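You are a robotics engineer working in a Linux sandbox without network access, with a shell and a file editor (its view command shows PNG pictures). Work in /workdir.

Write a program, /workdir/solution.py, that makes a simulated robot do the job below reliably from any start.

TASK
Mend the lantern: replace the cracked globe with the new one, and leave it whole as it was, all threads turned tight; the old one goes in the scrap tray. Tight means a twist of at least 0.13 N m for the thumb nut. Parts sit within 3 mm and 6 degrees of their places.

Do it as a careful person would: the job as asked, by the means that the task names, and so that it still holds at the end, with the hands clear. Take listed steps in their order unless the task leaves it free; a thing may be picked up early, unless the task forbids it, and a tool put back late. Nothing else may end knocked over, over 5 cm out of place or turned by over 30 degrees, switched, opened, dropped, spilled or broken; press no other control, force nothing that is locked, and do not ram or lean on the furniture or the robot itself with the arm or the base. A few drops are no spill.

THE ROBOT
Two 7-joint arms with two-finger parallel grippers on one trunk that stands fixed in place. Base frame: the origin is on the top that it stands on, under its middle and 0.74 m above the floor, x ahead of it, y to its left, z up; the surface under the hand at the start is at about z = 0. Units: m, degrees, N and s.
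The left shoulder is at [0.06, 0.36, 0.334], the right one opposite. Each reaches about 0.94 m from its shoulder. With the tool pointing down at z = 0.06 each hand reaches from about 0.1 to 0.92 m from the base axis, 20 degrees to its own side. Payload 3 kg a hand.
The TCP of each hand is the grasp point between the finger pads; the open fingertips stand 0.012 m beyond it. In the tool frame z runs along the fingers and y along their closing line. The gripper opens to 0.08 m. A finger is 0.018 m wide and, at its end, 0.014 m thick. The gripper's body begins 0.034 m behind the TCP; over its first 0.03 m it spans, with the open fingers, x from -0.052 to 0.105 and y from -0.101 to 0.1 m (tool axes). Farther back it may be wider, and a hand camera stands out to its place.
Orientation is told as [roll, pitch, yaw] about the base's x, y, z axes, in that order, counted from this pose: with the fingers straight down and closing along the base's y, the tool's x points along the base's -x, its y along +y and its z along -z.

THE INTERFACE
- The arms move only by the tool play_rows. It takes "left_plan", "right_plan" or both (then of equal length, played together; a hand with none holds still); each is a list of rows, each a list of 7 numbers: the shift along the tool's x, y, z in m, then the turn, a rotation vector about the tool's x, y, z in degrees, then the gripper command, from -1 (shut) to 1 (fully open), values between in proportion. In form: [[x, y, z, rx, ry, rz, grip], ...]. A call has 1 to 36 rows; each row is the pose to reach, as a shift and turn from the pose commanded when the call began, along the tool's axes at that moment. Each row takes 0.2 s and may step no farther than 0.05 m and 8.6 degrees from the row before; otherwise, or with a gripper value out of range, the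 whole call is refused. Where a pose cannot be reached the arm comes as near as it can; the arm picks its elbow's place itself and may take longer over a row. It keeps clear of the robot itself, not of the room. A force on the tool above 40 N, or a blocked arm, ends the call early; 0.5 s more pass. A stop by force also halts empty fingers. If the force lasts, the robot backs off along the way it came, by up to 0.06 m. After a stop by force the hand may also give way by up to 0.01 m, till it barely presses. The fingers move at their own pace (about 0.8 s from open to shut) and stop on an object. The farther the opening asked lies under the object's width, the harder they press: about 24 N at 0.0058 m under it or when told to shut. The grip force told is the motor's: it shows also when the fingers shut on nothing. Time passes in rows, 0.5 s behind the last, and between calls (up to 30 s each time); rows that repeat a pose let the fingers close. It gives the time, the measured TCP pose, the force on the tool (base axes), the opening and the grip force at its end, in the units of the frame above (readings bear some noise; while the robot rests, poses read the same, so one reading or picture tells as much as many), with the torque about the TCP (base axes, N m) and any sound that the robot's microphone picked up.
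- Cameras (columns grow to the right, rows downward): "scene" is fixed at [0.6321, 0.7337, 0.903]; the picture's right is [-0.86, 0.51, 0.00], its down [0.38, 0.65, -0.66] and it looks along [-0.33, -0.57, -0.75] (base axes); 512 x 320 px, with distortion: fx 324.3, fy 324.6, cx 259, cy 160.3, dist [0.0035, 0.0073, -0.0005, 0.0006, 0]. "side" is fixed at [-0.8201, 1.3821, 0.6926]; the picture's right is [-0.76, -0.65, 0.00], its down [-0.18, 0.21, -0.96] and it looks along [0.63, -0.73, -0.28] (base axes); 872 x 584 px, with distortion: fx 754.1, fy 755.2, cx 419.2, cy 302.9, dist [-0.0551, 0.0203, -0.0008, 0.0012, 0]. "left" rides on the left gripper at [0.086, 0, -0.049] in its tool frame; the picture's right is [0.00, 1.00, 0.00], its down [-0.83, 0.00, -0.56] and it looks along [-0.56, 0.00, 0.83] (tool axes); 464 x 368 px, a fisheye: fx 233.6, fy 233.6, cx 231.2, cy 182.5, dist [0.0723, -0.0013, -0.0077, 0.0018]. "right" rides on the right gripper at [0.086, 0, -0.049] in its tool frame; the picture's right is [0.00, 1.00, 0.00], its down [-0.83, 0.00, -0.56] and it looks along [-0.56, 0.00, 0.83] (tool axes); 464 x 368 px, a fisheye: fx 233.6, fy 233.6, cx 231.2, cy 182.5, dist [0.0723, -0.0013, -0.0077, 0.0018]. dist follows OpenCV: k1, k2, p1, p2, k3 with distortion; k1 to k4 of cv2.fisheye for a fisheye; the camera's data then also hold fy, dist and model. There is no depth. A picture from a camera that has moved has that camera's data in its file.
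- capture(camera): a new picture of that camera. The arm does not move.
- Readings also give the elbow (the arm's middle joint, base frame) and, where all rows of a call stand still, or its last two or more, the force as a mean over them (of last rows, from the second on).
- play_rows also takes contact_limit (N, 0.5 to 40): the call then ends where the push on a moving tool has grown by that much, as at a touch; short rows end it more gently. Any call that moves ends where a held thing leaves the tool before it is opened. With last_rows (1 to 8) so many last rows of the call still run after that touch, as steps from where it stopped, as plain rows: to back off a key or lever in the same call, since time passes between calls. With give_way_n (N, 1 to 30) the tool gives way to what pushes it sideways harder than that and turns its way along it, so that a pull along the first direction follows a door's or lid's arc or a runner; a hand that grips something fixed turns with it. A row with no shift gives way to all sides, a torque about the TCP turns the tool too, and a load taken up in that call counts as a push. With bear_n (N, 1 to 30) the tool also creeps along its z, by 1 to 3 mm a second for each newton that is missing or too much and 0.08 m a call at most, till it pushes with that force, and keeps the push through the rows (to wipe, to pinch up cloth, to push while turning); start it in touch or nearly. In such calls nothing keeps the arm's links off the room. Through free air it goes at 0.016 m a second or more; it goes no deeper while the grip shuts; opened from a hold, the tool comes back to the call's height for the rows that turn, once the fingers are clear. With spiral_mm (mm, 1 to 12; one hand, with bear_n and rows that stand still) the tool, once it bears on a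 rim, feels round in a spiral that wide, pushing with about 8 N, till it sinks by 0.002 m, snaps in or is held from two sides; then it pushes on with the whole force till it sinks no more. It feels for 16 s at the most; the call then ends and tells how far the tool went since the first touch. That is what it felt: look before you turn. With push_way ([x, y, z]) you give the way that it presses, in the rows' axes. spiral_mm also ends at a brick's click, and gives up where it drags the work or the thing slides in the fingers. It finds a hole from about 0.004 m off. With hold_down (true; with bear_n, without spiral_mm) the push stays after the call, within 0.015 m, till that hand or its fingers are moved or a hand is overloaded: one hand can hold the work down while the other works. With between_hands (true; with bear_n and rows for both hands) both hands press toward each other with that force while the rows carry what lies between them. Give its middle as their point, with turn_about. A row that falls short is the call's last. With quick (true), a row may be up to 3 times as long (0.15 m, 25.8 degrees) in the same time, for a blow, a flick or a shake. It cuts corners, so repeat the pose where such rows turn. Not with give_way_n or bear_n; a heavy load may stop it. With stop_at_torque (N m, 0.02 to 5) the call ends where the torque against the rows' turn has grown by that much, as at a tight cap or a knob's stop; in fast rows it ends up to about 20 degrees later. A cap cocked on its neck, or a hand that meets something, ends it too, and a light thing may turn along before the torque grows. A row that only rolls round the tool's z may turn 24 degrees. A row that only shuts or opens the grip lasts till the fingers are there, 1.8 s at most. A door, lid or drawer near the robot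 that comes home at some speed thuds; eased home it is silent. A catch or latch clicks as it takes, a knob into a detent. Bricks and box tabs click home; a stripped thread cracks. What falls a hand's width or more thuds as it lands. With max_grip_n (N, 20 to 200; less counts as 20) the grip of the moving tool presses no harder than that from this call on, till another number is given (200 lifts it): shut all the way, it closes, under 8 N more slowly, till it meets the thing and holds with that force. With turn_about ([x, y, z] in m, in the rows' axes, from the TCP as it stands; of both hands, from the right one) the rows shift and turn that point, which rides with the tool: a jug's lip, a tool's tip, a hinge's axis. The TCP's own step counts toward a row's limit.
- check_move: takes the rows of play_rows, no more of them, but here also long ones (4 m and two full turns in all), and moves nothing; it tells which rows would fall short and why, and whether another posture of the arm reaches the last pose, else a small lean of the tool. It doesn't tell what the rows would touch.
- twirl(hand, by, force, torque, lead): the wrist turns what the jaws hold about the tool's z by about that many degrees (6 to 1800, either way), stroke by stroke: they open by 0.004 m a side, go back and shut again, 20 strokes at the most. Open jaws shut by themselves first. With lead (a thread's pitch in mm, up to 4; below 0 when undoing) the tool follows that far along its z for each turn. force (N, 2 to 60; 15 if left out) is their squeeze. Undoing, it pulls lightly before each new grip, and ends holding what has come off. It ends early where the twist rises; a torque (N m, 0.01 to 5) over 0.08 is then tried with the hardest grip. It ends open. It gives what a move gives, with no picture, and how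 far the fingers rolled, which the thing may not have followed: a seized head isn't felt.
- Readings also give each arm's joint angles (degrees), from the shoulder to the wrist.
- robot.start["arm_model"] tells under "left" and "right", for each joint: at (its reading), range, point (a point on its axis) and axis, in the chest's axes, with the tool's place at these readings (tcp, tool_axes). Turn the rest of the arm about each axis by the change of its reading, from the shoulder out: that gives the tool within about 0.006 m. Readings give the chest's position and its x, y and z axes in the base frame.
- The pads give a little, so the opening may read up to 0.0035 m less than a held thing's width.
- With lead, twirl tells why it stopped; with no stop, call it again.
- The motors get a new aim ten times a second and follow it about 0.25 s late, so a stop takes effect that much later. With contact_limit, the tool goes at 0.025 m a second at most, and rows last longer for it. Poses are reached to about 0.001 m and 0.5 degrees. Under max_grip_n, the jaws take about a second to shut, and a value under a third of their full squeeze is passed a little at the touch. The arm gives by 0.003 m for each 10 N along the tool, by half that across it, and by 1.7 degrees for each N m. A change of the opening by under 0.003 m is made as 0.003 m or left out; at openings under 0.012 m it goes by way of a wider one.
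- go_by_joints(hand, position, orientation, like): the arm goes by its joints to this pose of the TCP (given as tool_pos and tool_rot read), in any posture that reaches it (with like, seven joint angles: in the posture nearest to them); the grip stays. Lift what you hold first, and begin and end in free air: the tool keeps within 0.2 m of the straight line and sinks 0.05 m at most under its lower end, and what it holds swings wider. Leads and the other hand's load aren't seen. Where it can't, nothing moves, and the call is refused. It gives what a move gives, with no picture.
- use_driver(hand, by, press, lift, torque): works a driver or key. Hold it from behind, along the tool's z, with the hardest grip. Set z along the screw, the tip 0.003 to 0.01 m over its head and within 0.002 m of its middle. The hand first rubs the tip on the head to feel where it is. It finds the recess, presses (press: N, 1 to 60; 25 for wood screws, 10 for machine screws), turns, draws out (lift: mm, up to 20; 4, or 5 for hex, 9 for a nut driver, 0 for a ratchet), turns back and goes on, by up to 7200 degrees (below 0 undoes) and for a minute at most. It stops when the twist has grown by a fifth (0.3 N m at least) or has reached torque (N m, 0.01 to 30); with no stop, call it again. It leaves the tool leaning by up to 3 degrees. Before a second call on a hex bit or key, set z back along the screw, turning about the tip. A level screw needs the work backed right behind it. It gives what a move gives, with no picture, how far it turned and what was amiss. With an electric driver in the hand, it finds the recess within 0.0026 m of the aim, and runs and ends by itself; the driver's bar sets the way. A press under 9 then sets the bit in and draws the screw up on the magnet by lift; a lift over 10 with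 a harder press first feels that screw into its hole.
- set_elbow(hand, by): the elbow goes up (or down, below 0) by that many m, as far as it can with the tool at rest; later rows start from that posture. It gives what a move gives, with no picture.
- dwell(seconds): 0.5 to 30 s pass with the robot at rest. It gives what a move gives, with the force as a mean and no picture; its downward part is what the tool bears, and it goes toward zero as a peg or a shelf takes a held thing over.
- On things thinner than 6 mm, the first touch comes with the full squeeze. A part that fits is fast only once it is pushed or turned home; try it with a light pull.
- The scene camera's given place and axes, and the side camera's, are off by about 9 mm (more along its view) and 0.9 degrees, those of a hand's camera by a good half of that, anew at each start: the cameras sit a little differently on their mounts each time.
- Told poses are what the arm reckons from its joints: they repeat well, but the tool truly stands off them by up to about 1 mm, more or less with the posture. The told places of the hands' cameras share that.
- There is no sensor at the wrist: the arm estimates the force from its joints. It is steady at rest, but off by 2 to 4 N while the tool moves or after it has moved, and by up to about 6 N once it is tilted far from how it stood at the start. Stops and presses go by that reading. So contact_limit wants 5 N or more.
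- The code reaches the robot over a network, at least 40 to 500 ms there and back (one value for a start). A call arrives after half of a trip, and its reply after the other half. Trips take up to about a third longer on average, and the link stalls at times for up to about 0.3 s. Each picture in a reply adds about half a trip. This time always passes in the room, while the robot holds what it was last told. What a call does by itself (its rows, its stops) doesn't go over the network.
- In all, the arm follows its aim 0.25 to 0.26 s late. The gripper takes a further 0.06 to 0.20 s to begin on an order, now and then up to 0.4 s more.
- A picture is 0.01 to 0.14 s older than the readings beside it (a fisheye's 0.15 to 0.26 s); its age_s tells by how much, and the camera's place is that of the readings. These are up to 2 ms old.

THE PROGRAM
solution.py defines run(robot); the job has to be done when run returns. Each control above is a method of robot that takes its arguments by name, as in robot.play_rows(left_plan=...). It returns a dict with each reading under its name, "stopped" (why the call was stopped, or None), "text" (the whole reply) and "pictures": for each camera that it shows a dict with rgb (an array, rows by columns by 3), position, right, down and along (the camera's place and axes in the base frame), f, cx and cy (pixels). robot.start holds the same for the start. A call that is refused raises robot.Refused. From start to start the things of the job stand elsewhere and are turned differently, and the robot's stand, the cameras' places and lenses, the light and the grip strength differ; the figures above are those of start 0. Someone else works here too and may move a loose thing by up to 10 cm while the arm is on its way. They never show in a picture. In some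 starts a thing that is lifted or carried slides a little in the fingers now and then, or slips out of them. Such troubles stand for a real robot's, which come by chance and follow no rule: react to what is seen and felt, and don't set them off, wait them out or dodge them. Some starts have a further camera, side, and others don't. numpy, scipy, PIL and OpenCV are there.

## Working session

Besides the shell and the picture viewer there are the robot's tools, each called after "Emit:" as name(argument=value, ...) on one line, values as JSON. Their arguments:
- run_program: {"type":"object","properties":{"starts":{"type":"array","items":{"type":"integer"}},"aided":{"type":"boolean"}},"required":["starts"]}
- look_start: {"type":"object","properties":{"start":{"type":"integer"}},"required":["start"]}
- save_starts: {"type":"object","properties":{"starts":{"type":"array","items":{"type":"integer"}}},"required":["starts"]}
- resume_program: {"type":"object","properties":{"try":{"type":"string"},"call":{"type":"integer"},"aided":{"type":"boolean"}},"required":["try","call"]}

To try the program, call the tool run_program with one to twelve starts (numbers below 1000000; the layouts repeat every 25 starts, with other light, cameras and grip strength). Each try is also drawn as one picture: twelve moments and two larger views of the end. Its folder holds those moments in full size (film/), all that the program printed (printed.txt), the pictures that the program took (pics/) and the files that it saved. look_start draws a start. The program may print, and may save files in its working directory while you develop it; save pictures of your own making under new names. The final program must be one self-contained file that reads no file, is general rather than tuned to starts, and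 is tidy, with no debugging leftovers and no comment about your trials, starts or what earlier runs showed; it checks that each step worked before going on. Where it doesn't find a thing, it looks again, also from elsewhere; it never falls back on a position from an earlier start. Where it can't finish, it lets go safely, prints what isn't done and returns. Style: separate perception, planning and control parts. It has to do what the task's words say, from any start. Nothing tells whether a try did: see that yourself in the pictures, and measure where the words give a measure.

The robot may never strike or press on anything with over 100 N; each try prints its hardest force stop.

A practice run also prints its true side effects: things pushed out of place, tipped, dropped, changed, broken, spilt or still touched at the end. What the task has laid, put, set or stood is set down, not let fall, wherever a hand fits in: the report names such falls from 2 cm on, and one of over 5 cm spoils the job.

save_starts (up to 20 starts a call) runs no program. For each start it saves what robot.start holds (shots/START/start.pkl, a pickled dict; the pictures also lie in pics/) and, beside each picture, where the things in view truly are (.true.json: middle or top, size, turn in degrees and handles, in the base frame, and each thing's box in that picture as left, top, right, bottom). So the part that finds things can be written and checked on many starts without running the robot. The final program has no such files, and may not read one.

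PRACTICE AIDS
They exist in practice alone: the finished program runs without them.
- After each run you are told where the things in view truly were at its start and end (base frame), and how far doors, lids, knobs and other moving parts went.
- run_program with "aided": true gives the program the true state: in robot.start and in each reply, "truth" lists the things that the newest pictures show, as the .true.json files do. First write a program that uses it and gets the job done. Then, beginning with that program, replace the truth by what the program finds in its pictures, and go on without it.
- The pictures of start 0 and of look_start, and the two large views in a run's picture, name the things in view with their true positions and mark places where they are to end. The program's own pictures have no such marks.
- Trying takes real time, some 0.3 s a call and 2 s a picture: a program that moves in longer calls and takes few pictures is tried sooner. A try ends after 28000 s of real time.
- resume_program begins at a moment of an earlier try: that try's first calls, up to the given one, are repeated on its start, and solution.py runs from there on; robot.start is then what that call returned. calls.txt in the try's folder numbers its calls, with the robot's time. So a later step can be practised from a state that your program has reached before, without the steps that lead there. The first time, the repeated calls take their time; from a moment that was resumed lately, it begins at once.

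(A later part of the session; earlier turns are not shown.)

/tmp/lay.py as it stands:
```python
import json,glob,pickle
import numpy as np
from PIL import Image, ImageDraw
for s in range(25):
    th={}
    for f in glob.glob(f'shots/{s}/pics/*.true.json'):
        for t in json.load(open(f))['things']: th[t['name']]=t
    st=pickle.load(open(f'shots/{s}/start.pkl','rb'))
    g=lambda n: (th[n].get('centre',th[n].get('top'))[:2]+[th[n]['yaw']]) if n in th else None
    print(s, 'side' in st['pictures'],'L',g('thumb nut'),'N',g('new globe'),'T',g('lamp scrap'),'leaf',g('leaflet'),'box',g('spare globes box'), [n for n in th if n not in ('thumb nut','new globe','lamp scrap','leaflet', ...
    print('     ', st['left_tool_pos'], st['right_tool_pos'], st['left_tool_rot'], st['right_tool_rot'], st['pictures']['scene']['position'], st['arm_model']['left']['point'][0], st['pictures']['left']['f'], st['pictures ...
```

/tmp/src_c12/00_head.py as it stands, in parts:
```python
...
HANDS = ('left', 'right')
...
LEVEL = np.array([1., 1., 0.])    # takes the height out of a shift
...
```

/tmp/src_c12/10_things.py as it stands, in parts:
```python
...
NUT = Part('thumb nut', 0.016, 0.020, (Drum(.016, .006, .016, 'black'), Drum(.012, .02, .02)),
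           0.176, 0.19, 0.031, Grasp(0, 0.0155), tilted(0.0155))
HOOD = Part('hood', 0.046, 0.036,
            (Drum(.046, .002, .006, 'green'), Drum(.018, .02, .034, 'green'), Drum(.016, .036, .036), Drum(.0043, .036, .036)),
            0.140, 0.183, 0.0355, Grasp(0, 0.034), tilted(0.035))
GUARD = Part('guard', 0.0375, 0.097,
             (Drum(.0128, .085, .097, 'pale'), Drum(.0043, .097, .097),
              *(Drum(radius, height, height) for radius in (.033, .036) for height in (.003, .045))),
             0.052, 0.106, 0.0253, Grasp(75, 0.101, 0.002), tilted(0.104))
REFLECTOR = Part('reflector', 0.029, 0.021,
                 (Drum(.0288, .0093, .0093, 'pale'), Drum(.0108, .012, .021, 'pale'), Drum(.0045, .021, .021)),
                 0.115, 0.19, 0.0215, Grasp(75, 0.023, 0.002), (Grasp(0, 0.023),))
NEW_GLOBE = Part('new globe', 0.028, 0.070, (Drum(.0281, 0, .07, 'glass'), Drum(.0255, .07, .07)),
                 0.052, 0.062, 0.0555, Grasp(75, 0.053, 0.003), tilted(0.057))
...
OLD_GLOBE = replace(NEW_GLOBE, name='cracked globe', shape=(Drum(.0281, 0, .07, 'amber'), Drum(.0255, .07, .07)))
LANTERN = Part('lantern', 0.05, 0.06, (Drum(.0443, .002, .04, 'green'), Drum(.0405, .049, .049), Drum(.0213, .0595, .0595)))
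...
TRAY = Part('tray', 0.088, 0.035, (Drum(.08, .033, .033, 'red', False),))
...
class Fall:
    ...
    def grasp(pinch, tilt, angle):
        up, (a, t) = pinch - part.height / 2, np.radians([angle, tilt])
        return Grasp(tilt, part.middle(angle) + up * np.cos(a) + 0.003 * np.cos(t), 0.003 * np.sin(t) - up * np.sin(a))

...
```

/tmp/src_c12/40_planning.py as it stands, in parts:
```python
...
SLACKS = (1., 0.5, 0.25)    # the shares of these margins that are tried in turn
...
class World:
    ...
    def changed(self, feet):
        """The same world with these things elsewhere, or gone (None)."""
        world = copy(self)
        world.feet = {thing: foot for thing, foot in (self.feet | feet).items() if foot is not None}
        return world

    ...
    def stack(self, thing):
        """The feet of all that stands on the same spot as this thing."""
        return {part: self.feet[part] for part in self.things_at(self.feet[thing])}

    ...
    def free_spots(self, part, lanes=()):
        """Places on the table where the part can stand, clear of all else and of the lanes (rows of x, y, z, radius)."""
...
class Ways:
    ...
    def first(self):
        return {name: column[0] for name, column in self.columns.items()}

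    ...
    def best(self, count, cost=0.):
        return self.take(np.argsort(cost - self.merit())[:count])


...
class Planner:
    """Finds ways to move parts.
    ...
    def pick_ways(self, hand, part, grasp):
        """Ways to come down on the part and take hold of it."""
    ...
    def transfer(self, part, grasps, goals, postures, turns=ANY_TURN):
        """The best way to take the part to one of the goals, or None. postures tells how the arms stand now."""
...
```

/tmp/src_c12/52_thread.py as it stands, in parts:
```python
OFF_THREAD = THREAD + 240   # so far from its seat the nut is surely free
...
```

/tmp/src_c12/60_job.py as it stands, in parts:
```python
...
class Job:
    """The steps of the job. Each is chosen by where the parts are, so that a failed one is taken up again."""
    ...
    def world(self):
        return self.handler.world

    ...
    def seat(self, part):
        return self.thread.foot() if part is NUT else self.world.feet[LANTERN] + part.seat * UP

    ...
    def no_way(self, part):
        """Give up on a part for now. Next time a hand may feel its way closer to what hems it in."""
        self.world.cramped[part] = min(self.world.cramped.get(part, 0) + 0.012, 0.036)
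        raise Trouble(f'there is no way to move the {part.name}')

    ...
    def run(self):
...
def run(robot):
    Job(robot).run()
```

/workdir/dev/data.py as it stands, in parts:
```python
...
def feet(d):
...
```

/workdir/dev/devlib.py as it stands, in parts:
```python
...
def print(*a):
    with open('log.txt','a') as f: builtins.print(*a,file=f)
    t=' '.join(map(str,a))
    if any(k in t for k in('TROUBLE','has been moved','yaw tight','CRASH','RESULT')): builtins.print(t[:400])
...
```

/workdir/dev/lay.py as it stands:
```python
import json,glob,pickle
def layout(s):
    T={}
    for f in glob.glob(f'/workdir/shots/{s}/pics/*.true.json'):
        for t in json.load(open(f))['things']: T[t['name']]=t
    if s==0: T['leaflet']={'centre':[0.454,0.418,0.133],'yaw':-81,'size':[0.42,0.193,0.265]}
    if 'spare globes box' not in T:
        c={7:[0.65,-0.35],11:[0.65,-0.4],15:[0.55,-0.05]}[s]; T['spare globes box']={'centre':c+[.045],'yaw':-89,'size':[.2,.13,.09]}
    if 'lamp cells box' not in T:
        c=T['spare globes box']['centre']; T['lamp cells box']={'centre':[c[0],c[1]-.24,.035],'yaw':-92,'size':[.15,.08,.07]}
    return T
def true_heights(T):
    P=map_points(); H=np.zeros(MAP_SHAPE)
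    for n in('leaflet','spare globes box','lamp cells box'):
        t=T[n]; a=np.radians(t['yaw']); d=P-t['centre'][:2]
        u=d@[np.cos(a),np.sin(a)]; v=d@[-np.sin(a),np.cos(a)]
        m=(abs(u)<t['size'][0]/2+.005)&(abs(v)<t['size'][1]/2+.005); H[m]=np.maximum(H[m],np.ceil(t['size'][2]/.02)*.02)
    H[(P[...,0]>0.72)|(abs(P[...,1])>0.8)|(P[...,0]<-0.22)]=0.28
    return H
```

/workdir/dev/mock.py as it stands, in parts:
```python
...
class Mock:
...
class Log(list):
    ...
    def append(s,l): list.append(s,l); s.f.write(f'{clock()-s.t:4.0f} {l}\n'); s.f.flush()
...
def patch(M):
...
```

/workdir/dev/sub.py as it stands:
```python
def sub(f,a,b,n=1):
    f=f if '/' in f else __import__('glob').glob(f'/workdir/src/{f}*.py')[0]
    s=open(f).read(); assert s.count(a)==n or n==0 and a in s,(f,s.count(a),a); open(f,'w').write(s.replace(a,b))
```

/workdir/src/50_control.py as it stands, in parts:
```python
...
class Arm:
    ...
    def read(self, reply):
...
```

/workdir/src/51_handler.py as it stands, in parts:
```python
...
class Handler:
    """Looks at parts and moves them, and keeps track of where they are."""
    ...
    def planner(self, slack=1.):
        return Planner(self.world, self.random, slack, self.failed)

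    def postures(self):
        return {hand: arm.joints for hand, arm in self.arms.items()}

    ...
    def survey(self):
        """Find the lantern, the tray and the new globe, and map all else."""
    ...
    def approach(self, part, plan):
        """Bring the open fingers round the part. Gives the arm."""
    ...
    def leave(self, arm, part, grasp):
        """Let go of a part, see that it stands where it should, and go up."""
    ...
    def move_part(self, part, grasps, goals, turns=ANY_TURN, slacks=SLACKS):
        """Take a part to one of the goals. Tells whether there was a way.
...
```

```bash
cd /workdir; sed -n 260,491p src/51_handler.py; cat src/10_things.py
```

```text
        arm.open_to(grasp.ajar)
        arm.move(point + (1 if self.world.cramped else 0.7) * (above - point), turn)
        if not (arm.feel(point, 0.005, 12) or np.linalg.norm(arm.point - point) < 0.003):
            raise Trouble(f'the fingers met something on their way to the {part.name}')
        arm.settle(point)
        return arm

    def take(self, part, plan):
        """Take hold of a part. If the fingers stop on something wider, it has to be looked at anew."""
        arm, world = self.approach(part, plan), self.world
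        foot, riders = world.feet[part], world.riders(part)
        try:
            arm.shut_on(part, plan.grasp, wary=len(riders) > 1 or part is not NUT and ROD in world.things_at(foot))
        except Trouble:
            self.missing = [part] if arm.opening > part.width else []
            raise
        self.load = Load(arm, part, plan.grasp, {thing: world.feet.pop(thing) - foot for thing in riders}, [foot])
        for thing in self.load.stack:
            world.lying.pop(thing, None)

    def way_on(self, goals, turns):
        """The best way to take the load to one of the goals, or None."""
        load = self.load
        world = self.world.changed(shifted(load.stack, load.foot()))
        for slack in (*SLACKS, 0.1) if len(goals) else ():
            ways = Planner(world, self.random, slack).carry_ways(self.present(load.arm, slack, world), load.part, load.grasp,
                                                                 np.array(goals), np.array(turns), 500)
            if len(ways):
                return ways.best(1, ways['effort']).first()
        return None

    def check_load(self):
        if self.load.gone():
            raise Trouble(f'the {self.load.part.name} has slipped out of the fingers')

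    def draw_off(self, point):
        """Lift the load off the rod, and see at first that the lantern stays behind."""
        arm, part = self.load.arm, self.load.part
        start = arm.aim[0]
        free = arm.feel(start + 0.014 * UP, 0.005, 12)
        self.check_load()
        if free and part is NUT:
            free = not self.sight.raised(self.look(arm).without([(NUT, self.load.foot())]), self.world.stack(LANTERN))
        if not free:
            arm.move(start, step=0.002)
            raise Trouble(f'the {part.name} does not come off')
        self.check_load()
        arm.move(point)
        self.check_load()

    # Placing

    def right_load(self):
        """See how the load sits in the fingers. If it has slid, allow for that. Tells whether it had."""
        load, arm = self.load, self.load.arm
        foot = load.foot()
        shift, lean = self.sight.hold(self.look(arm), shifted(load.stack, foot))
        if np.linalg.norm(shift * [1, 1, 1.5]) < 0.003 and abs(lean) < 3:
            return False
        self.glide(arm, arm.aim[0] + 0.008 * UP, step=0.01, skip=self.world.things_at(foot))
        arm.tilt -= lean
        load.grasp = Grasp(arm.tilt, load.grasp.height - shift[2], load.grasp.short + shift @ level(arm.heading))
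        return True

    def sink(self, goal, meeting):
        """Lower the load till it is borne, slowly where it meets the lantern or its goal. Gives the gap that is left."""
        arm, rise = self.load.arm, self.load.grasp.height
        long_way = [(meeting - 0.012, 0.002, 12), (goal[2] + 0.004, 0.005, 12)] * int(meeting > goal[2] + 0.016)
        for height, step, limit in ((max(meeting, goal[2] + 0.004), 0.005, 12), *long_way, (goal[2] - 0.006, 0.0008, 8)):
            if height + rise < arm.aim[0][2] - 0.0005:
                arrived = arm.feel(np.append(arm.aim[0][:2], height + rise), step, limit)
                self.check_load()
                if not arrived:
                    return self.load.foot()[2] - goal[2]
        self.load.lost = True
        raise Trouble(f'nothing bears the {self.load.part.name}')

    def lower(self, goal, beneath):
        """Set the load on its goal. Where it stops short, see whether it has slid, or else feel for the hole."""
        load, arm, gaps = self.load, self.load.arm, [1.]
        fits = any(thing is not TRAY for thing in beneath)
        meeting = load.part.meets + 0.004 if LANTERN in beneath else goal[2] + 0.012 * fits
        moved = fits
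        for _ in range(6):
            if moved:
                point = grasp_point(np.append(goal[:2], load.foot()[2]), arm.heading, load.grasp)
                self.glide(arm, point, step=0.005, skip=beneath)
                arm.settle(point)
            gaps.append(self.sink(goal, meeting))
            if gaps[-1] < 0.003 or not fits and gaps[-2] - 0.002 < gaps[-1] < 0.025:
                return
            moved = fits and self.right_load()
            if fits and not moved and load.foot()[2] < meeting:
                arm.seek_hole()
        raise Trouble(f'the {load.part.name} does not go down')

    def leave(self, arm, part, grasp):
        """Let go of a part, see that it stands where it should, and go up."""
        there = self.world.stack(part)
        arm.set_grip(grasp.ajar)
        self.glide(arm, look_point(self.world.feet[part], arm.heading, grasp), skip=there)
        arm.open_to(OPEN)
        if part not in self.missing:
            self.check_place(arm, part)
        self.glide(arm, entry_point(arm.aim[0]), skip=there)

    def carry(self, way):
        """Take the load to its goal, set it there and let go. A part that was tipped has to be looked for anew."""
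        load, goal, stops = self.load, way['goal'], way['stops']
        tipped, beneath = load.grasp.put, self.world.things_at(goal)
        load.places.append(goal)
        if LANTERN in self.world.things_at(load.foot()):
            self.draw_off(stops[1, :3])
            stops = stops[2:]
        load.grasp = load.grasp.put or load.grasp
        self.turned[load.part] += way['turn']
        load.arm.move_through(stops)
        self.lower(goal, beneath)
        self.world.feet |= shifted(load.stack, goal)
        self.world.cramped.pop(load.part, None)
        self.load, self.missing = None, [load.part] if tipped else []
        self.leave(load.arm, load.part, load.grasp)

    def move_part(self, part, grasps, goals, turns=ANY_TURN, slacks=SLACKS):
        """Take a part to one of the goals. Tells whether there was a way.

        Each hand has its own small error, so the one that is to fit a part first looks for itself at what it goes on.
        """
        plan = first_plan(self.planner(slack).transfer(part, grasps, goals, self.postures(), turns) for slack in slacks)
        if plan is None:
            return False
        arm, feet, goal = self.arms[plan.hand], self.world.feet, plan.goal
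        for base in [thing for thing in self.world.things_at(goal) if thing not in (TRAY, part)][:1]:
            self.attempt = part, plan
            self.close_in(arm, plan.exit, base, plan.grasp, goal[2] - feet[base][2])
            self.glide(arm, entry_point(arm.aim[0]), skip=self.world.stack(base))
            goal, goals = np.append(feet[base][:2], goal[2]), []
        self.take(part, plan)
        way = self.way_on([goal], turns) or self.way_on([goal, *goals], ANY_TURN)
        if way is None:
            raise Trouble(f'there is no way on for the {part.name}')
        self.carry(way)
        return True

    def pass_on(self):
        """Hold the load out sideways, and let the other hand take it by the far end, with the fingers crossed."""
        load, planner = self.load, self.planner()
        giver, taker, top = load.arm, self.arms[other(load.arm.hand)], load.part.loose[0]
        heading = 90 * MIRROR[giver.hand][1]
        along = tool_axes(heading, 92.)[:, 2]
        meet = MEETING + (load.grasp.height + top.height - load.part.height) * along
        offer = planner.postures(giver.hand, [MEETING], [heading], 92, 300)
        ready = planner.postures(taker.hand, [meet + 0.09 * along], [-heading], 88, 300)
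        offer, ready = (ways.best(1, np.abs(ways['joints'] - REST).max(1) / 100)['joints'][0] for ways in (offer, ready))
        self.travel(giver, offer + np.eye(7)[6] * (90 if offer[6] < -45 else -90))
        self.check_load()
        self.by_joints(taker, ready)
        meet += giver.point - MEETING
        taker.move(meet + 0.04 * along)
        taker.feel(meet, 0.005, 12)
        taker.shut_on(load.part, top)
        self.load = replace(load, arm=taker, grasp=top)
        giver.set_grip(load.grasp.ajar)
        giver.move(giver.aim[0] - 0.09 * along, step=0.01)
        giver.open_to(OPEN)
        self.rest(giver)
        self.check_load()

    def turn_over(self, part, grasp):
        """Lift a part that lies upside down, and bring it into the other hand the right way up. Tells whether there was a way."""
        plan = first_plan(self.planner(slack).taking(part, grasp) for slack in SLACKS)
        if plan is None:
            return False
        self.take(part, plan)
        arm = self.load.arm
        arm.move(entry_point(arm.aim[0]))
        try:
            self.pass_on()
        except Trouble:
            if self.load.arm is arm and not self.load.gone():
                self.arms[other(arm.hand)].open_to(OPEN)
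                self.travel(arm, plan.entry)
            raise
        return True

    # After a trouble

    def put_away(self):
        """Set the load down where it came from, or else on a free spot away from those that have been tried."""
        self.rest(self.arms[other(self.load.arm.hand)])
        origin, *tried = self.load.places
        back = [origin] * (LANTERN not in self.world.things_at(origin))
        spots = self.world.free_spots(self.load.part, [(*place, 0.01) for place in tried])
        way = self.way_on(back, ANY_TURN) or self.way_on(spots, ANY_TURN)
        if way is None:
            raise Trouble(f'there is no way to put the {self.load.part.name} down')
        self.carry(way)

    def set_down(self):
        """Let the fingers come to rest. Lower whatever is still between them, on the spot, till it touches."""
        arm = self.load.arm
        with suppress(Trouble):
            arm.play([arm.aim] * 3)
            if arm.pressing:
                arm.feel(arm.aim[0] - (self.load.foot()[2] + 0.006) * UP, 0.002, 8)

    def recover(self):
        """Account for a load that has slipped out or has not left its place, and get empty hands into free air."""
        load = self.load
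        if load and load.gone():
            self.set_down()
        elif self.attempt:
            self.failed.append(self.attempt)
        if load and (load.gone() or np.linalg.norm(load.foot() - load.places[0]) < 0.003):
            under = [place for place in load.places if np.linalg.norm((load.foot() - place) * LEVEL) < 0.035]
            self.world.feet |= shifted(load.stack, under[0] if under else load.foot() * LEVEL)
            self.load, self.missing = None, list(load.stack)
        opening, self.attempt = self.attempt[1].grasp.ajar if self.attempt else OPEN, None
        for arm in () if self.load else self.arms.values():
            with suppress(Trouble):
                arm.withdraw(opening)

    def finish(self):
        """Set down what is still held, and take the hands out of the way."""
        if self.load:
            self.load.lost = True
            self.recover()
        for arm in self.arms.values():
            with suppress(Trouble):
                self.rest(arm)


# ---------------------------------------------------------------- the things

@dataclass(frozen=True)
class Grasp:
    tilt: float        # of the fingers from straight down
    height: float      # of the TCP over the part's foot
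    short: float = 0.  # how far the TCP stays short of the part's axis
    spin: float = None   # for a part that lies: the hand's heading from that of its axis
    put: 'Grasp' = None  # and what the grasp has become when the part is set down
    width: float = None  # between the pads, where that is not the part's usual one
    ajar: float = OPEN   # the opening before the grasp; if under the width, the fingers hold by pressing outward


@dataclass(frozen=True)
class Drum:
    """An upright cylinder in a thing's shape. One without height is a ring."""
    radius: float
    bottom: float
    top: float
    colour: str = ''   # none for a ring or hole that hides nothing
    edged: bool = True
    offset: tuple = (0., 0., 0.)


@dataclass(frozen=True, eq=False)
class Part:
    name: str
    radius: float
    height: float
    shape: tuple
    seat: float = 0.        # height of its foot in the lantern
    meets: float = 0.       # and where, on its way down, it first needs to be in line
    width: float = 0.       # between the pads
    fit: Grasp = None       # the grasp that passes it over the rod
    loose: tuple = ()       # grasps that serve away from the rod

    def extent(self, lying):
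        """The radius and height of the room that the part takes."""
        if not lying:
            return self.radius, self.height
        return np.hypot(self.radius, self.height / 2), max(2 * self.radius, self.height)

    def middle(self, lean):
        """The height of the part's middle when it rests with its axis leaning so far from upright."""
        sin, cos = np.abs(np.sin(np.radians(lean))), np.cos(np.radians(lean))
        rims = [(drum.radius, height) for drum in self.shape for height in (drum.bottom, drum.top)] + [(0, 0)]
        return np.max([radius * sin + (self.height / 2 - height) * cos for radius, height in rims], 0)


def tilted(height):
    """Grasps from above, the straightest first."""
    return tuple(Grasp(tilt, height, 0.002 * (tilt > 30)) for tilt in (0, 20, -25, 40))


TRAY_FLOOR = 0.004
LEAD = 0.00125 / 360    # how far the nut rises for each degree
THREAD = 2160.          # the turn from the thread's start to the nut's seat
NUT = Part('thumb nut', 0.016, 0.020, (Drum(.016, .006, .016, 'black'), Drum(.012, .02, .02)),
           0.176, 0.19, 0.031, Grasp(0, 0.0155), tilted(0.0155))
HOOD = Part('hood', 0.046, 0.036,
            (Drum(.046, .002, .006, 'green'), Drum(.018, .02, .034, 'green'), Drum(.016, .036, .036), Drum(.0043, .036, .036)),
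            0.140, 0.183, 0.0355, Grasp(0, 0.034), tilted(0.035))
GUARD = Part('guard', 0.0375, 0.097,
             (Drum(.0128, .085, .097, 'pale'), Drum(.0043, .097, .097),
              *(Drum(radius, height, height) for radius in (.033, .036) for height in (.003, .045))),
             0.052, 0.106, 0.0253, Grasp(75, 0.101, 0.002), tilted(0.104))
REFLECTOR = Part('reflector', 0.029, 0.021,
                 (Drum(.0288, .0093, .0093, 'pale'), Drum(.0108, .012, .021, 'pale'), Drum(.0045, .021, .021)),
                 0.115, 0.19, 0.0215, Grasp(75, 0.023, 0.002), (Grasp(0, 0.023),))
NEW_GLOBE = Part('new globe', 0.028, 0.070, (Drum(.0281, 0, .07, 'glass'), Drum(.0255, .07, .07)),
                 0.052, 0.062, 0.0555, Grasp(75, 0.053, 0.003), tilted(0.057))
GLOBE_RIM = (Drum(.0281, .07, .07), Drum(.0255, .07, .07))    # all of the clear globe that shows before the lantern
OLD_GLOBE = replace(NEW_GLOBE, name='cracked globe', shape=(Drum(.0281, 0, .07, 'amber'), Drum(.0255, .07, .07)))
LANTERN = Part('lantern', 0.05, 0.06, (Drum(.0443, .002, .04, 'green'), Drum(.0405, .049, .049), Drum(.0213, .0595, .0595)))
ROD = Part('rod', 0.006, 0.19, (Drum(.0035, .112, .19),))
TRAY = Part('tray', 0.088, 0.035, (Drum(.08, .033, .033, 'red', False),))
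WHOLE = (LANTERN, ROD, OLD_GLOBE, REFLECTOR, GUARD, HOOD, NUT)    # the lantern as it is found


@dataclass(frozen=True)
class Fall:
    """How a part lies when it has fallen over."""
    lean: float     # of its axis from upright
    looks: Part
    rights: tuple   # grasps that stand it up, or from which the other hand can take it by its top
    shifts: tuple   # grasps that only move it to where there is more room


def on_its_side(part, shape, lean, pinches, spins, height, **jaws):
    """The fall of a part that one hand can stand up. A pinch is a height along its axis and a tilt of the fingers.

    The part can only be shifted where the fingers come from beyond its top, or close along its axis at this height.
    """
    def grasp(pinch, tilt, angle):
        up, (a, t) = pinch - part.height / 2, np.radians([angle, tilt])
        return Grasp(tilt, part.middle(angle) + up * np.cos(a) + 0.003 * np.cos(t), 0.003 * np.sin(t) - up * np.sin(a))

    def grasps(to):
        return tuple(replace(grasp(pinch, tilt, lean), spin=spin, put=grasp(pinch, tilt + lean - to, to))
                     for pinch, tilt in pinches for spin in spins)

    end = grasp(pinches[0][0] + 0.003, -45, lean)
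    holds = [(Grasp(45, end.height, -end.short), spin + 180) for spin in spins]
    holds += [(Grasp(tilt, height, 0.008 * (tilt > 50), **jaws), spin) for tilt in (0, 20, 35, 55) for spin in (-90, 90)]
    shifts = grasps(lean)[:len(spins)] + tuple(replace(hold, spin=spin, put=hold) for hold, spin in holds)
    return Fall(lean, replace(part, shape=shape), grasps(0), shifts)


def on_its_top(part, shape, grasps, **jaws):
    """The fall of a part that lands upside down, where it shows this shape."""
    grasps = tuple(replace(grasp, put=replace(grasp, **jaws), **jaws) for grasp in grasps)
    return Fall(180, replace(part, shape=shape), grasps[:1], grasps)


CAGE = (Drum(.0128, .097, .097), Drum(.034, 0, .004), Drum(.034, .0415, .0455), Drum(.002, .005, .08, 'table', False),
        *(Drum(.002, .002, .082, offset=(x, y, 0)) for x in (-.025, .025) for y in (-.025, .025)))
ASKEW_GRASPS = tuple(Grasp(0, 0.0255, spin=spin) for spin in (0, 180))    # of a leaning reflector, across its lean
GLOBE_PINCHES = ((0.052, -15), (0.058, -5), (0.058, -23))
FALLS = {NEW_GLOBE: on_its_side(NEW_GLOBE, (Drum(.0281, 0, .07, 'pale'),), 90, GLOBE_PINCHES, (0, 180), 0.052, width=0.069),
         OLD_GLOBE: on_its_side(OLD_GLOBE, OLD_GLOBE.shape[:1], 90, GLOBE_PINCHES, (0, 180), 0.052, width=0.069),
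         GUARD: on_its_side(GUARD, CAGE, 105, ((0.099, -20),), (0,), 0.066, width=0.0037, ajar=0.035),
         HOOD: on_its_top(HOOD, (Drum(.046, .001, .001), Drum(.018, .009, .009), Drum(.0043, .009, .009),
                                 Drum(.04, .0091, .036, 'green', False)), (Grasp(0, 0.0445),), width=0.058, ajar=0.047),
         REFLECTOR: on_its_top(REFLECTOR, (Drum(.021, 0, 0, 'pale'), Drum(.0045, 0, 0), Drum(.0238, .0085, .0085),
                                           Drum(.0288, .0093, .0093, 'pale'), Drum(.0108, .021, .021)),
                               tilted(0.019), width=0.0565),
         NUT: on_its_top(NUT, (Drum(.005, 0, 0), Drum(.009, 0, .006, 'black'), *NUT.shape), NUT.loose)}
```

```bash
cd /workdir/dev; nproc; cat g5.py; echo ------; cat bench.py; echo -----; cat sub.py; cat ../build.sh; ls
```

```text
2
import sys,os
os.environ['OMP_NUM_THREADS']=os.environ['OPENBLAS_NUM_THREADS']='1'
exec(open('mock.py').read().split("if __name__")[0])
bare_share=lambda v,f:None
n=int(sys.argv[1]); M=Mock(n,np.random.default_rng(n),0); patch(M); job=Job(M); H=job.handler; H.survey(); W=H.world
print({p.name:f.round(3).tolist() for p,f in W.feet.items() if p in(LANTERN,NEW_GLOBE,TRAY)})
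for FOOT_RADIUS in (.05,.101):
  for sl in (1,.5,.25):
    o=[]
    for g in NEW_GLOBE.loose+(NEW_GLOBE.fit,):
        for h in HANDS:
            w=H.planner(sl).pick_ways(h,NEW_GLOBE,g)
            if len(w): b=w.best(1).first(); o.append((g.tilt,h[0],len(w),int(b['first']),round(float(b['room'])*1000)))
    print(FOOT_RADIUS,sl,o)
H.world=W=W.changed({p:None for p in (NUT,HOOD,GUARD,OLD_GLOBE,REFLECTOR)})
for FOOT_RADIUS in (.05,.096,.101):
  for sl,cut in ((1,0),(.5,0),(.25,0),(.25,.012),(.25,.024),(.5,.024),(1,.024),(.25,.036)):
    o=[]; W.cramped={NEW_GLOBE:cut}
    for g in NEW_GLOBE.loose+(NEW_GLOBE.fit,):
        for h in HANDS:
            w=H.planner(sl).pick_ways(h,NEW_GLOBE,g)
            if len(w): b=w.best(1).first(); o.append((g.tilt,h[0],len(w),int(b['first']),round(float(b['room'])*1000)))
    print(FOOT_RADIUS,sl,cut,o)
------
# python3 bench.py srcdir seed starts... : whole job on the mock, without strokes; exposure of carried parts
import sys,os
os.environ['OMP_NUM_THREADS']=os.environ['OPENBLAS_NUM_THREADS']='1'
SRC=sys.argv[1]
exec(open('mock.py').read().split("if __name__")[0].replace('/workdir/src/',SRC+'/'))
bare_share=lambda v,f:None
seed=int(sys.argv[2])
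for n in map(int,sys.argv[3:]):
    log=[]; print=lambda *a:log.append(' '.join(map(str,a))); M=Mock(n,np.random.default_rng(seed*100+n),0); patch(M); t=clock(); covered=lambda v,a,b:np.array(list(M.feet.values()))*LEVEL
    job=Job(M); H=job.handler; H.random=np.random.default_rng(seed); rows=[]; carries=[]
    def undo(): job.thread.approach(); job.thread.leave(); job.thread.undone=M.undone=OFF_THREAD; M.feet[NUT]=H.world.feet[NUT]=job.thread.foot(); job.thread.tight=False
    def tighten(): job.thread.approach(); job.thread.leave(); job.thread.tight=True
    job.thread.undo,job.thread.tighten=undo,tighten
    def carry(way):
        ld=H.load; arm=ld.arm; mt=arm.move_through; L=H.world.feet[LANTERN]; got=[]
        def spy(stops,step=.04):
            if not got and len(stops)>1:
                tilt=arm.tilt; P=np.array([p for p,_ in arm.path(stops,step)]); arm.tilt=tilt; z=P[:,2]-ld.grasp.height; got.append(z)
                carries.append((ld.part.name,z,float(map_lookup(H.world.inside,way['goal'][None])[0]),np.linalg.norm((way['goal']-ld.places[0])[:2])))
            mt(stops,step)
        arm.move_through=spy
        try: Handler.carry(H,way)
        finally: del arm.move_through
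    H.carry=carry
    try: job.run()
    except Exception: log.append('  CRASH '+traceback.format_exc()[-900:])
    open(f'/workdir/pics/bl_{n}.txt','w').write('\n'.join(log)); carries=carries or [('x',np.zeros(1),1,0)]; Z=np.concatenate([c[1] for c in carries])
    builtins.print(n,f'cpu {clock()-t:.0f} spots {len(job.spots or ())} takes {len(carries)} rows {len(Z)} fall {np.maximum(Z-.02,0).sum():.2f} over.1 {(Z>.1).sum()} over.04 {(Z>.04).sum()} edge {min(c[2] for c in carries if c[2]>0):.2f} far {max(c[3] for c in carries):.2f}',
        ''.join(c[0].split()[0][0].upper()+str((c[1]>.1).sum())+' ' for c in carries),log[-1][:22],getattr(M,'where',''),[l.strip()[:50] for l in log if l.startswith('  ')][:5],flush=True)
-----
def sub(f,a,b,n=1):
    f=f if '/' in f else __import__('glob').glob(f'/workdir/src/{f}*.py')[0]
    s=open(f).read(); assert s.count(a)==n or n==0 and a in s,(f,s.count(a),a); open(f,'w').write(s.replace(a,b))
#!/bin/bash
# build.sh [dev files...] -> solution.py
cd /workdir; cat src/*.py "$@" > solution.py
a_.py
aided.py
b_.py
base.py
bench.py
bench2.py
br.py
br2.py
br3.py
cal1.py
cal2.py
col.py
creep.py
curve.py
data.py
dbg.py
devlib.py
drop.py
e1.py
e10.py
e11.py
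e12.py
e13.py
e14.py
e2.py
e3.py
e4.py
e5.py
e6.py
e60.py
e61.py
e62.py
e63.py
e64.py
e7.py
e70.py
e71.py
e72.py
e73.py
e8.py
e80.py
e81.py
e82.py
e83.py
e84.py
e9.py
e90.py
e91.py
e92.py
e93.py
e94.py
e95.py
e96.py
e97.py
e98.py
f1.py
f2.py
f3.py
f4.py
f5.py
f6.py
fall.py
feas.py
find.pkl
fing.pkl
fing0.py
fing1.py
fing2.py
fing3.py
fing4.py
fing5.py
fingfit.pkl
g1.py
g2.py
g3.py
g4.py
g5.py
kin.py
lay.py
lay2.py
lie.py
m2.py
maps.pkl
mkmaps.py
mock.py
mod1.py
mont.py
mounts0.pkl
mounts1.pkl
mounts2.pkl
ov.py
ov2.py
ov3.py
prof.py
pv.py
rebuild.py
rng.py
roll7.py
runbench.sh
runlie.sh
s1.py
shapes0.py
sub.py
sum.sh
t_col.py
t_fall.py
t_find.py
t_find2.py
t_held.py
t_map.py
t_map0.py
t_mount.py
t_paper.py
t_reg.py
t_ring.py
t_ring2.py
t_shape.py
t_top.py
terms.py
tight.py
trips.pkl
tt.py
tw.pkl
tw.py
tw2.py
v73.sh
vis0.py
w2.py
w3.py
walk.py
watch.py
wayd.py
z.py
zoom.py
```

```bash
cd /workdir/dev; cat mock.py; cat > g6.py <<'E'
import sys,os
os.environ['OMP_NUM_THREADS']=os.environ['OPENBLAS_NUM_THREADS']='1'
exec(open('mock.py').read().split("if __name__")[0])
bare_share=lambda v,f:None
n=22; M=Mock(n,np.random.default_rng(n),0); patch(M); job=Job(M); H=job.handler; H.survey(); W=H.world
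print({p.name:f.round(3).tolist() for p,f in W.feet.items() if p in(LANTERN,NEW_GLOBE,TRAY)})
A=np.array
W=W.changed({GUARD:A([.154,.114,0]),NUT:A([.241,.088,0]),HOOD:A([.362,.148,0]),OLD_GLOBE:A([.271,.39,0]),REFLECTOR:A([.271,.39,.063])})
for gone in ((),(GUARD,),(NUT,),(HOOD,),(GUARD,NUT),(GUARD,NUT,HOOD)):
  H.world=W.changed({p:None for p in gone})
  for sl,cut in ((1,0),(.5,0),(.25,0),(.25,.036)):
    o=[]; H.world.cramped={NEW_GLOBE:cut}; t=clock()
    for g in (NEW_GLOBE.fit,)+(NEW_GLOBE.loose if sl<.3 and len(gone) in (0,3) else ()):
        for h in HANDS:
            w=H.planner(sl).pick_ways(h,NEW_GLOBE,g)
            if len(w): b=w.best(1).first(); o.append((g.tilt,h[0],len(w),int(b['first']),round(float(b['room'])*1000)))
    p=H.planner(sl).transfer(NEW_GLOBE,[NEW_GLOBE.fit],[job.seat(NEW_GLOBE)],H.postures())
    print([p.name for p in gone],sl,cut,o,bool(p),round(clock()-t,1),flush=True)
E
timeout 200 python3 g6.py
```

```text
# kinematic mock of the robot with a true-state Sight; python3 mock.py seed noise starts...
import glob,sys,json,pickle,traceback,builtins
exec(''.join(open(f).read() for f in sorted(glob.glob('/workdir/src/*.py'))))
exec(open('lay.py').read().split('def true_heights')[0])
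MAPS=pickle.load(open('maps.pkl','rb'))
import types; clock=time.time; time=types.SimpleNamespace(sleep=lambda s:0)
def true_map(T):
    P=map_points(); H=np.zeros(MAP_SHAPE)
    for n in('leaflet','spare globes box','lamp cells box'):
        t=T[n]; a=np.radians(t['yaw']); d=P[...,:2]-t['centre'][:2]; u=d@[np.cos(a),np.sin(a)]; v=d@[-np.sin(a),np.cos(a)]
        m=(abs(u)<t['size'][0]/2+.005)&(abs(v)<t['size'][1]/2+.005); h=np.full(MAP_SHAPE,.12)
        if n=='leaflet': h=np.clip((v+.11)*3,0.04,.28)
        H[m]=np.maximum(H[m],np.ceil(h[m]/.02)*.02)
    top=(P[...,0]<.7)&(P[...,0]>-.12)&(P[...,1]<.7)&(P[...,1]>min(-.45,T.get('scrap tray',T.get('lamp scrap')).get('centre',T.get('lamp scrap',{}).get('top'))[1]-.17)); H[~top]=np.maximum(H[~top],.06); return H,top
class Mock:
    class Refused(Exception): pass
    def __init__(s,n,rng,noise):
        k,n=n,n%25; s.T=T=layout(n); s.rng=rng; s.noise=noise; s.map=MAPS.get(n) or true_map(T); st=pickle.load(open(f'/workdir/shots/{n}/start.pkl','rb'))
        s.q={h:np.array(st[h+'_joint angles']) for h in HANDS}; s.op={h:.08 for h in HANDS}; s.cmd={h:tool_pose(h,s.q[h]) for h in HANDS}
        L=np.r_[T['thumb nut']['centre'][:2],0]; s.feet={p:L+p.seat*UP for p in WHOLE}; s.feet[NEW_GLOBE]=np.r_[T['new globe']['centre'][:2],0]
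        t=T.get('scrap tray'); s.feet[TRAY]=np.r_[(t['centre'] if t else T['lamp scrap']['top'])[:2],0]
        if k>=25:
            r=np.random.default_rng(k); W=World(*s.map); d=lambda a,b:np.linalg.norm((a-b)[:2]); foot=lambda p:min(d(p,ARM_FOOT*m) for m in MIRROR.values()); cl=lambda p:W.distance(p[None]+.03*UP)[0]
            for _ in range(100000):
                L,G,Y=(s.feet[p]+r.normal(0,.055,3)*LEVEL for p in (LANTERN,NEW_GLOBE,TRAY))
                if (d(L,G)>.105 and d(L,Y)>.16 and d(G,Y)>.16 and foot(L)>.155 and foot(G)>.13 and foot(Y)>.185 and cl(L)>.07 and cl(G)>.04 and cl(Y)>.085
                    and d(L,0*L)>.15 and d(G,0*G)>.1 and min(L[0],G[0])>.02 and Y[0]>.1): break
            s.feet={p:L+p.seat*UP for p in WHOLE}|{NEW_GLOBE:G,TRAY:Y}; s.where=[v[:2].round(2).tolist() for v in (L,G,Y)]
        s.held={}; s.undone=-25; s.tz=0; s.t=0; s.start=s.reply(); s.moved=s.slipped=False; s.calls=0
    def reply(s,stop=None):
        r={'stopped':stop,'text':''}
        for h in HANDS:
            p,A=tool_pose(h,s.q[h]); r.update({h+'_tool_pos':p,h+'_tool_rot':Rotation.from_matrix(A@FINGERS_DOWN).as_euler('xyz',degrees=True),h+'_joint angles':s.q[h].copy(),h+'_contact_force':[0,0,0],h+'_torque':[0,0,s.tz],h+'_opening':s.op[h]})
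        return r
    def capture(s,camera): return {'pictures':{camera:{'hand':camera}}}
    def go_by_joints(s,hand,position,orientation,like): s.q[hand]=np.array(like); s.cmd[hand]=tool_pose(hand,s.q[hand]); s.t+=2; return s.reply()
    def floor(s,p,f):
        near=lambda q:q not in s.held and np.hypot(*(f-s.feet[q])[:2])<.007
        if near(LANTERN): return p.seat+(p is NUT)*LEAD*np.clip(s.undone,0,THREAD)
        if p is REFLECTOR and near(OLD_GLOBE): return .063
        return TRAY_FLOOR*(np.hypot(*(f-s.feet[TRAY])[:2])<.04)
    def play_rows(s,left_plan=None,right_plan=None,contact_limit=None,**k):
        h='left' if left_plan else 'right'; o,A=s.cmd[h]; s.t+=.6; last=np.zeros(7); assert 0<len(left_plan or right_plan)<37
        for r in np.array(left_plan or right_plan):
            s.t+=.2; p=o+A@r[:3]; B=A@Rotation.from_rotvec(r[3:6],degrees=True).as_matrix(); B0=s.cmd[h][1]
            d=Rotation.from_matrix(B0.T@B).as_rotvec(degrees=True); assert np.linalg.norm(p-s.cmd[h][0])<.0501 and (np.linalg.norm(d)<8.6 or abs(d[2])<24 and np.linalg.norm(d[:2])<.01 and np.linalg.norm(p-s.cmd[h][0])<1e-5),(r,d)
            want=(r[6]+1)*.04; stop=None
            if s.held and want>next(iter(s.held)).width:
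                q=next(iter(s.held)); dz=s.floor(q,s.feet[q])-s.feet[q][2]
                if dz<-.003: print('   [drop]',q.name,dz)
                for x in s.held: s.feet[x]=s.feet[x]+dz*UP
                s.held={}; s.tz=0
            if not s.held:
                s.op[h]=want
                for q,f in s.feet.items():
                    if (want<.01 or q is OLD_GLOBE and want<.05) and q.fit and np.hypot(*(p-f)[:2])<.006 and any(abs(p[2]-f[2]-g.height)<.002 for g in (q.fit,)+q.loose) and not(q is OLD_GLOBE and np.hypot(*(s.feet[GUARD]-f)[:2])<.01):
                        s.held={x:s.feet[x]-p for x in [q]+[REFLECTOR]*bool(q is OLD_GLOBE and np.hypot(*(s.feet[REFLECTOR]-f)[:2])<.01)}; s.op[h]=q.width; s.z0=f[2]; break
            if s.held:
                q=next(iter(s.held)); f=p+s.held[q]; fl=s.floor(q,f)
                if q is NUT and fl>.1 and f[2]<.185: s.undone=min(THREAD,s.undone-d[2]); s.tz=.012*min(max(-s.undone,0),20)*np.sign(d[2]) if abs(d[2])>.1 else s.tz
                if f[2]<fl-1e-4 and contact_limit: p=p+(fl-f[2])*UP; stop='touch'
                for x,e in s.held.items(): s.feet[x]=p+e
                if s.noise and not s.slipped and f[2]>s.z0+.03 and s.rng.random()<.01:
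                    s.slipped=True; print('   [slip]',q.name)
                    for x,e in s.held.items(): s.feet[x]=p+e+(fl-f[2])*UP
                    s.held={}; s.op[h]=0; stop='the held thing left the tool'
            j,miss,_=solve_ik(h,s.q[h][None],p[None],B[None],6); s.q[h]=j[0]; s.cmd[h]=(p,B)
            if miss[0]>.003: print('   [short]',miss)
            if stop: return s.reply(stop)
        return s.reply()
class Log(list):
    def __init__(s,f): s.f=open(f,'w'); s.t=clock()
    def append(s,l): list.append(s,l); s.f.write(f'{clock()-s.t:4.0f} {l}\n'); s.f.flush()
class Dummy:
    def without(s,p): return s
def patch(M):
    global table_top,clutter_heights,Sight,covered,edge_density
    edge_density=lambda v,t:0*map_points()[...,0]
    covered=lambda v,a:np.array(list(M.feet.values()))*LEVEL
    table_top=lambda v:M.map[1]; clutter_heights=lambda v,t,f:M.map[0]
    class S:
        def __init__(s,p): pass
        def view(s,h,p,o=0): return Dummy()
        def search(s,v,st,a,o): p=next(iter(st)); return (M.feet[p]-st[p])*LEVEL
        def find(s,v,st,sh,o=(),g=0):
            p=min(st,key=lambda p:st[p][2])
            if M.noise and not M.moved and not M.held and M.rng.random()<(.002 if NUT in st and LANTERN in st else .06):
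                W=World(*M.map).changed(M.feet); here=W.things_at(M.feet[p]); big=max(here,key=lambda p:p.radius)
                for _ in range(50):
                    d=M.rng.uniform(.04,.1)*level(M.rng.uniform(0,360)); f=M.feet[p]+d
                    if W.distance(f[None]*LEVEL+.03*UP)[0]>big.radius+.01 and all(np.hypot(*(f-g)[:2])>big.radius+q.radius+.02 for q,g in W.others(here)):
                        for q in here: M.feet[q]=M.feet[q]+d
                        M.moved=True; print('   [moved]',p.name,f.round(2)); break
            d=(M.feet[p]-st[p])*LEVEL; return d if abs(d).max()<.13 else None
        def shows(s,v,st,p): return np.linalg.norm(M.feet[p]-st[p])<.005
        def find_fallen(s,v,p,pl,le,g): return [(1,np.r_[M.feet[p],0,0])] if p in M.feet and le==0 and len(pl) and np.linalg.norm(pl-M.feet[p],axis=1).min()<.01 else []
        def raised(s,v,st): return M.undone<THREAD
        def hold(s,v,st): p=next(iter(st)); return M.feet[p]-st[p],0.
    Sight=S
if __name__=='__main__':
    seed,noise=int(sys.argv[1]),int(sys.argv[2])
    for n in map(int,sys.argv[3:]):
        log=Log(f'/workdir/pics/mock_{seed}_{n}.txt'); print=lambda *a:log.append(' '.join(map(str,a))); M=Mock(n,np.random.default_rng(seed*100+n),noise); patch(M); t=clock()
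        job=Job(M); job.handler.random=np.random.default_rng(seed); mp=Handler.take
        def take(part,plan): log.append(f'   {plan.hand} tilt {plan.grasp.tilt} hd {plan.heading} goal {plan.goal.round(2)} merit {plan.merit:.1f}'); mp(job.handler,part,plan)
        def carry(way): log.append(f'   merit high {way["high"]} turn {way["turn"]} effort {way["effort"]:.1f}'); Handler.carry(job.handler,way)
        job.handler.carry=carry
        def check_way(arm,point,turn=0.,**check):
            try: Handler.check_way(job.handler,arm,point,turn,**check)
            except Trouble:
                q=arm.joints[None]; W=job.handler.world
                for sh in np.linspace(0,1,5):
                    q,miss,fr=solve_ik(arm.hand,q,(arm.aim[0]+sh*(point-arm.aim[0]))[None],tool_axes(np.array([arm.heading+sh*turn]),np.array([arm.tilt])),2)
                    b=arm_balls(arm.hand,q)[0][0]; d=(W.distance(b)-BALL_RADIUS)[4:]
                    log.append(f'   merit why {q.round()} miss {miss.round(4)} free {fr.round(4)} jr {joint_room(q).round()} room {W.clearance(arm.hand,q,**check).round(4)} field {d.min():.3f}@{d.argmin()+4} nothings {W.clearance(arm.hand,q,skip=list(W.feet)).round(4)}')
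                log.append(f'   merit by {[x.name for x in traceback.extract_stack()][-5:]} {job.handler.attempt and job.handler.attempt[1].entry.round()}')
                raise
        job.handler.check_way=check_way
        job.handler.take=take
        try: job.run()
        except Exception: log.append('  CRASH '+traceback.format_exc()[-900:])
        builtins.print(n,f'cpu {clock()-t:.0f} t {M.t:.0f} nut {M.undone:.0f} spots {len(job.spots or ())} takes {sum(" tilt " in l for l in log)} high {sum("high True" in l for l in log)}',log[-1][:40],[l.strip() for l in log if l.startswith('  ') and 'merit' not in l][:7],flush=True)
{'lantern': [0.239, 0.215, 0.0], 'tray': [0.168, -0.078, 0.0], 'new globe': [0.077, 0.229, 0.0]}
[] 1 0 [] False 0.4
[] 0.5 0 [] False 0.4
[] 0.25 0 [] False 0.9
[] 0.25 0.036 [] False 0.9
['guard'] 1 0 [] False 0.4
['guard'] 0.5 0 [] False 0.5
['guard'] 0.25 0 [] False 0.4
['guard'] 0.25 0.036 [(75, 'l', 39, 97, 23), (75, 'r', 23, 112, 15)] True 2.7
['thumb nut'] 1 0 [] False 0.3
['thumb nut'] 0.5 0 [] False 0.3
['thumb nut'] 0.25 0 [] False 0.3
['thumb nut'] 0.25 0.036 [] False 0.3
['hood'] 1 0 [] False 0.3
['hood'] 0.5 0 [] False 0.3
['hood'] 0.25 0 [] False 0.3
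['hood'] 0.25 0.036 [] False 0.3
['guard', 'thumb nut'] 1 0 [] False 0.3
['guard', 'thumb nut'] 0.5 0 [] False 0.3
['guard', 'thumb nut'] 0.25 0 [] False 0.3
['guard', 'thumb nut'] 0.25 0.036 [(75, 'l', 44, 97, 23), (75, 'r', 27, 112, 15)] True 2.3
['guard', 'thumb nut', 'hood'] 1 0 [] False 0.4
['guard', 'thumb nut', 'hood'] 0.5 0 [] False 0.4
['guard', 'thumb nut', 'hood'] 0.25 0 [] False 0.7
['guard', 'thumb nut', 'hood'] 0.25 0.036 [(75, 'l', 46, 97, 23), (75, 'r', 22, 112, 15)] True 2.8
```

```bash
cd /workdir; for d in runs/*; do s=${d##*start}; if [ $((s % 25)) = 22 ]; then echo "== $d"; head -12 $d/printed.txt | cut -c1-120; tail -1 $d/printed.txt | cut -c1-100; fi; done 2>/dev/null | tail -70
```

```text
336   there is no way to move the new globe
336   there is no way to move the new globe
336   there is no way to move the new globe
336   there is no way to move the new globe
336   there is no way to move the new globe
336   there is no way to move the new globe
336   there is no way to move the new globe
336   there is no way to move the new globe
336   there is no way to move the new globe
336   there is no way to move the new globe
336   there is no way to move the new globe
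341 Not done: put on the new globe; put on the reflector; put the cracked globe in the tray; put on 
== runs/044_start122
751     tight -60 from base -135.0 nut 68.0 rel 203.0 z 0.193 to base -148.0 nut 15.0 rel 163.0 z 0.186
754 The lantern is mended.
754 The lantern is mended.
== runs/056_start322
49   the fingers met something on their way to the new globe
712   the thumb nut took a twist of 0.17 N m
717     tight -54 from base -143.0 nut 167.0 rel 310.0 z 0.193 to base -149.0 nut 117.0 rel 266.0 z 0.186
720 The lantern is mended.
720 The lantern is mended.
== runs/061_start422
47   the fingers met something on their way to the new globe
737   the thumb nut took a twist of 0.20 N m
742     tight -45 from base -138.0 nut 119.0 rel 257.0 z 0.193 to base -154.0 nut 78.0 rel 232.0 z 0.186
745 The lantern is mended.
745 The lantern is mended.
== runs/067_start1022
find the things and mend the lantern
undo the thumb nut
take off the thumb nut
take off the hood
take off the guard
take off the cracked globe
put on the new globe
  there is no way to move the new globe
put on the new globe
put on the reflector
put the cracked globe in the tray
put on the guard
The lantern is mended.
== runs/103_start1072
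find the things and mend the lantern
undo the thumb nut
take off the thumb nut
take off the hood
take off the guard
take off the cracked globe
put on the new globe
  the fingers met something on their way to the new globe
put on the new globe
  there is no way to move the new globe
put on the new globe
  there is no way to move the new globe
The lantern is mended.
== runs/107_start1097
find the things and mend the lantern
undo the thumb nut
take off the thumb nut
take off the hood
take off the guard
take off the cracked globe
put on the new globe
  there is no way to move the new globe
put on the new globe
  there is no way to move the new globe
put on the new globe
  there is no way to move the new globe
Not done: put on the new globe; put on the reflector; put the cracked globe in the tray; put on the 
```

```bash
cd /workdir/dev; python3 - <<'E'
from sub import sub
sub('60','''    def stage(self, part, grasps, goal):
''','''    def clear_way(self, part, grasps, goal):
        """Move a parked thing elsewhere if it keeps the hands from taking the part to its goal. Tells whether one was moved."""
        handler, world, gone = self.handler, self.world, {}
        parked = [thing for thing in (NUT, HOOD, GUARD, OLD_GLOBE) if not {part, LANTERN, TRAY} & set(world.stack(thing))]
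        parked.sort(key=lambda thing: np.linalg.norm(world.feet[thing] - world.feet[part]))
        for thing in [None] + parked:
            gone |= dict.fromkeys(world.stack(thing) if thing else ())
            plan = Planner(world.changed(gone), handler.random, SLACKS[-1]).transfer(part, grasps, [goal], handler.postures())
            if plan:
                break
        if not (plan and thing):
            return False
        spots = world.free_spots(thing, [*plan.lanes, (*world.feet[thing], 0.)])
        return handler.move_part(thing, [thing.fit] if thing is OLD_GLOBE else thing.loose, spots)

    def stage(self, part, grasps, goal):
''')
sub('60','''                return
        self.no_way(part)

    def park''','''                return
        if not self.clear_way(part, grasps, goal):
            self.no_way(part)

    def park''')
E
cat > g7.py <<'E'
import sys,os
os.environ['OMP_NUM_THREADS']=os.environ['OPENBLAS_NUM_THREADS']='1'
exec(open('mock.py').read().split("if __name__")[0])
bare_share=lambda v,f:None
seed=int(sys.argv[1])
n=22; M=Mock(n,np.random.default_rng(n),0); patch(M); covered=lambda v,a,b:np.array(list(M.feet.values()))*LEVEL
job=Job(M); H=job.handler; H.random=np.random.default_rng(seed); H.survey(); job.spots={}
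A=np.array
st={GUARD:A([.154,.114,0]),NUT:A([.241,.088,0]),HOOD:A([.362,.148,0]),OLD_GLOBE:A([.271,.39,0]),REFLECTOR:A([.271,.39,.063])}
H.world.feet|=st; M.feet|={k:v.copy() for k,v in st.items()}; M.undone=job.thread.undone=OFF_THREAD
def tighten(): job.thread.approach(); job.thread.leave(); job.thread.tight=True
job.thread.tighten=tighten; t=clock()
print=lambda *a:builtins.print(f'{clock()-t:4.0f}',*a,flush=True)
def take(part,plan): print('    take',part.name,plan.hand,plan.grasp.tilt,plan.heading,plan.goal.round(2),H.world.cramped.values()); Handler.take(H,part,plan)
H.take=take
job.run()
E
(timeout 170 python3 g7.py 0 > /tmp/a0 2>&1 &) ; timeout 170 python3 g7.py 1 > /tmp/a1 2>&1; sleep 2; cat /tmp/a0; echo; cat /tmp/a1; awk 'length>130' ../src/*.py
```

```text
   0 put on the new globe
  21   there is no way to move the new globe
  21 put on the new globe
  55     take guard right 0 285.0 [ 0.39 -0.09  0.  ] dict_values([0.012])
  56 put on the new globe
  57     take new globe left 75 105.0 [0.24 0.22 0.05] dict_values([0.012])
  58 put on the reflector
  59     take reflector left 75 225.0 [0.24 0.22 0.12] dict_values([])
  60 put the cracked globe in the tray
  65     take cracked globe right -25 345.0 [ 0.17 -0.08  0.  ] dict_values([])
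  66 put on the guard
  68     take guard right 75 105.0 [0.24 0.22 0.05] dict_values([])
  69 put on the hood
  73     take hood right 0 300.0 [0.24 0.22 0.14] dict_values([])
  73 put on the thumb nut
  75     take thumb nut right 0 300.0 [0.24 0.22 0.18] dict_values([])
  76 The lantern is mended.

   0 put on the new globe
  21   there is no way to move the new globe
  21 put on the new globe
  56     take guard right 0 285.0 [ 0.39 -0.09  0.  ] dict_values([0.012])
  56 put on the new globe
  58     take new globe left 75 105.0 [0.24 0.22 0.05] dict_values([0.012])
  59 put on the reflector
  60     take reflector left 75 240.0 [0.24 0.22 0.12] dict_values([])
  60 put the cracked globe in the tray
  65     take cracked globe right -25 330.0 [ 0.17 -0.08  0.  ] dict_values([])
  66 put on the guard
  68     take guard right 75 105.0 [0.24 0.22 0.05] dict_values([])
  69 put on the hood
  73     take hood right 0 315.0 [0.24 0.22 0.14] dict_values([])
  74 put on the thumb nut
  76     take thumb nut right 0 300.0 [0.24 0.22 0.18] dict_values([])
  76 The lantern is mended.
```

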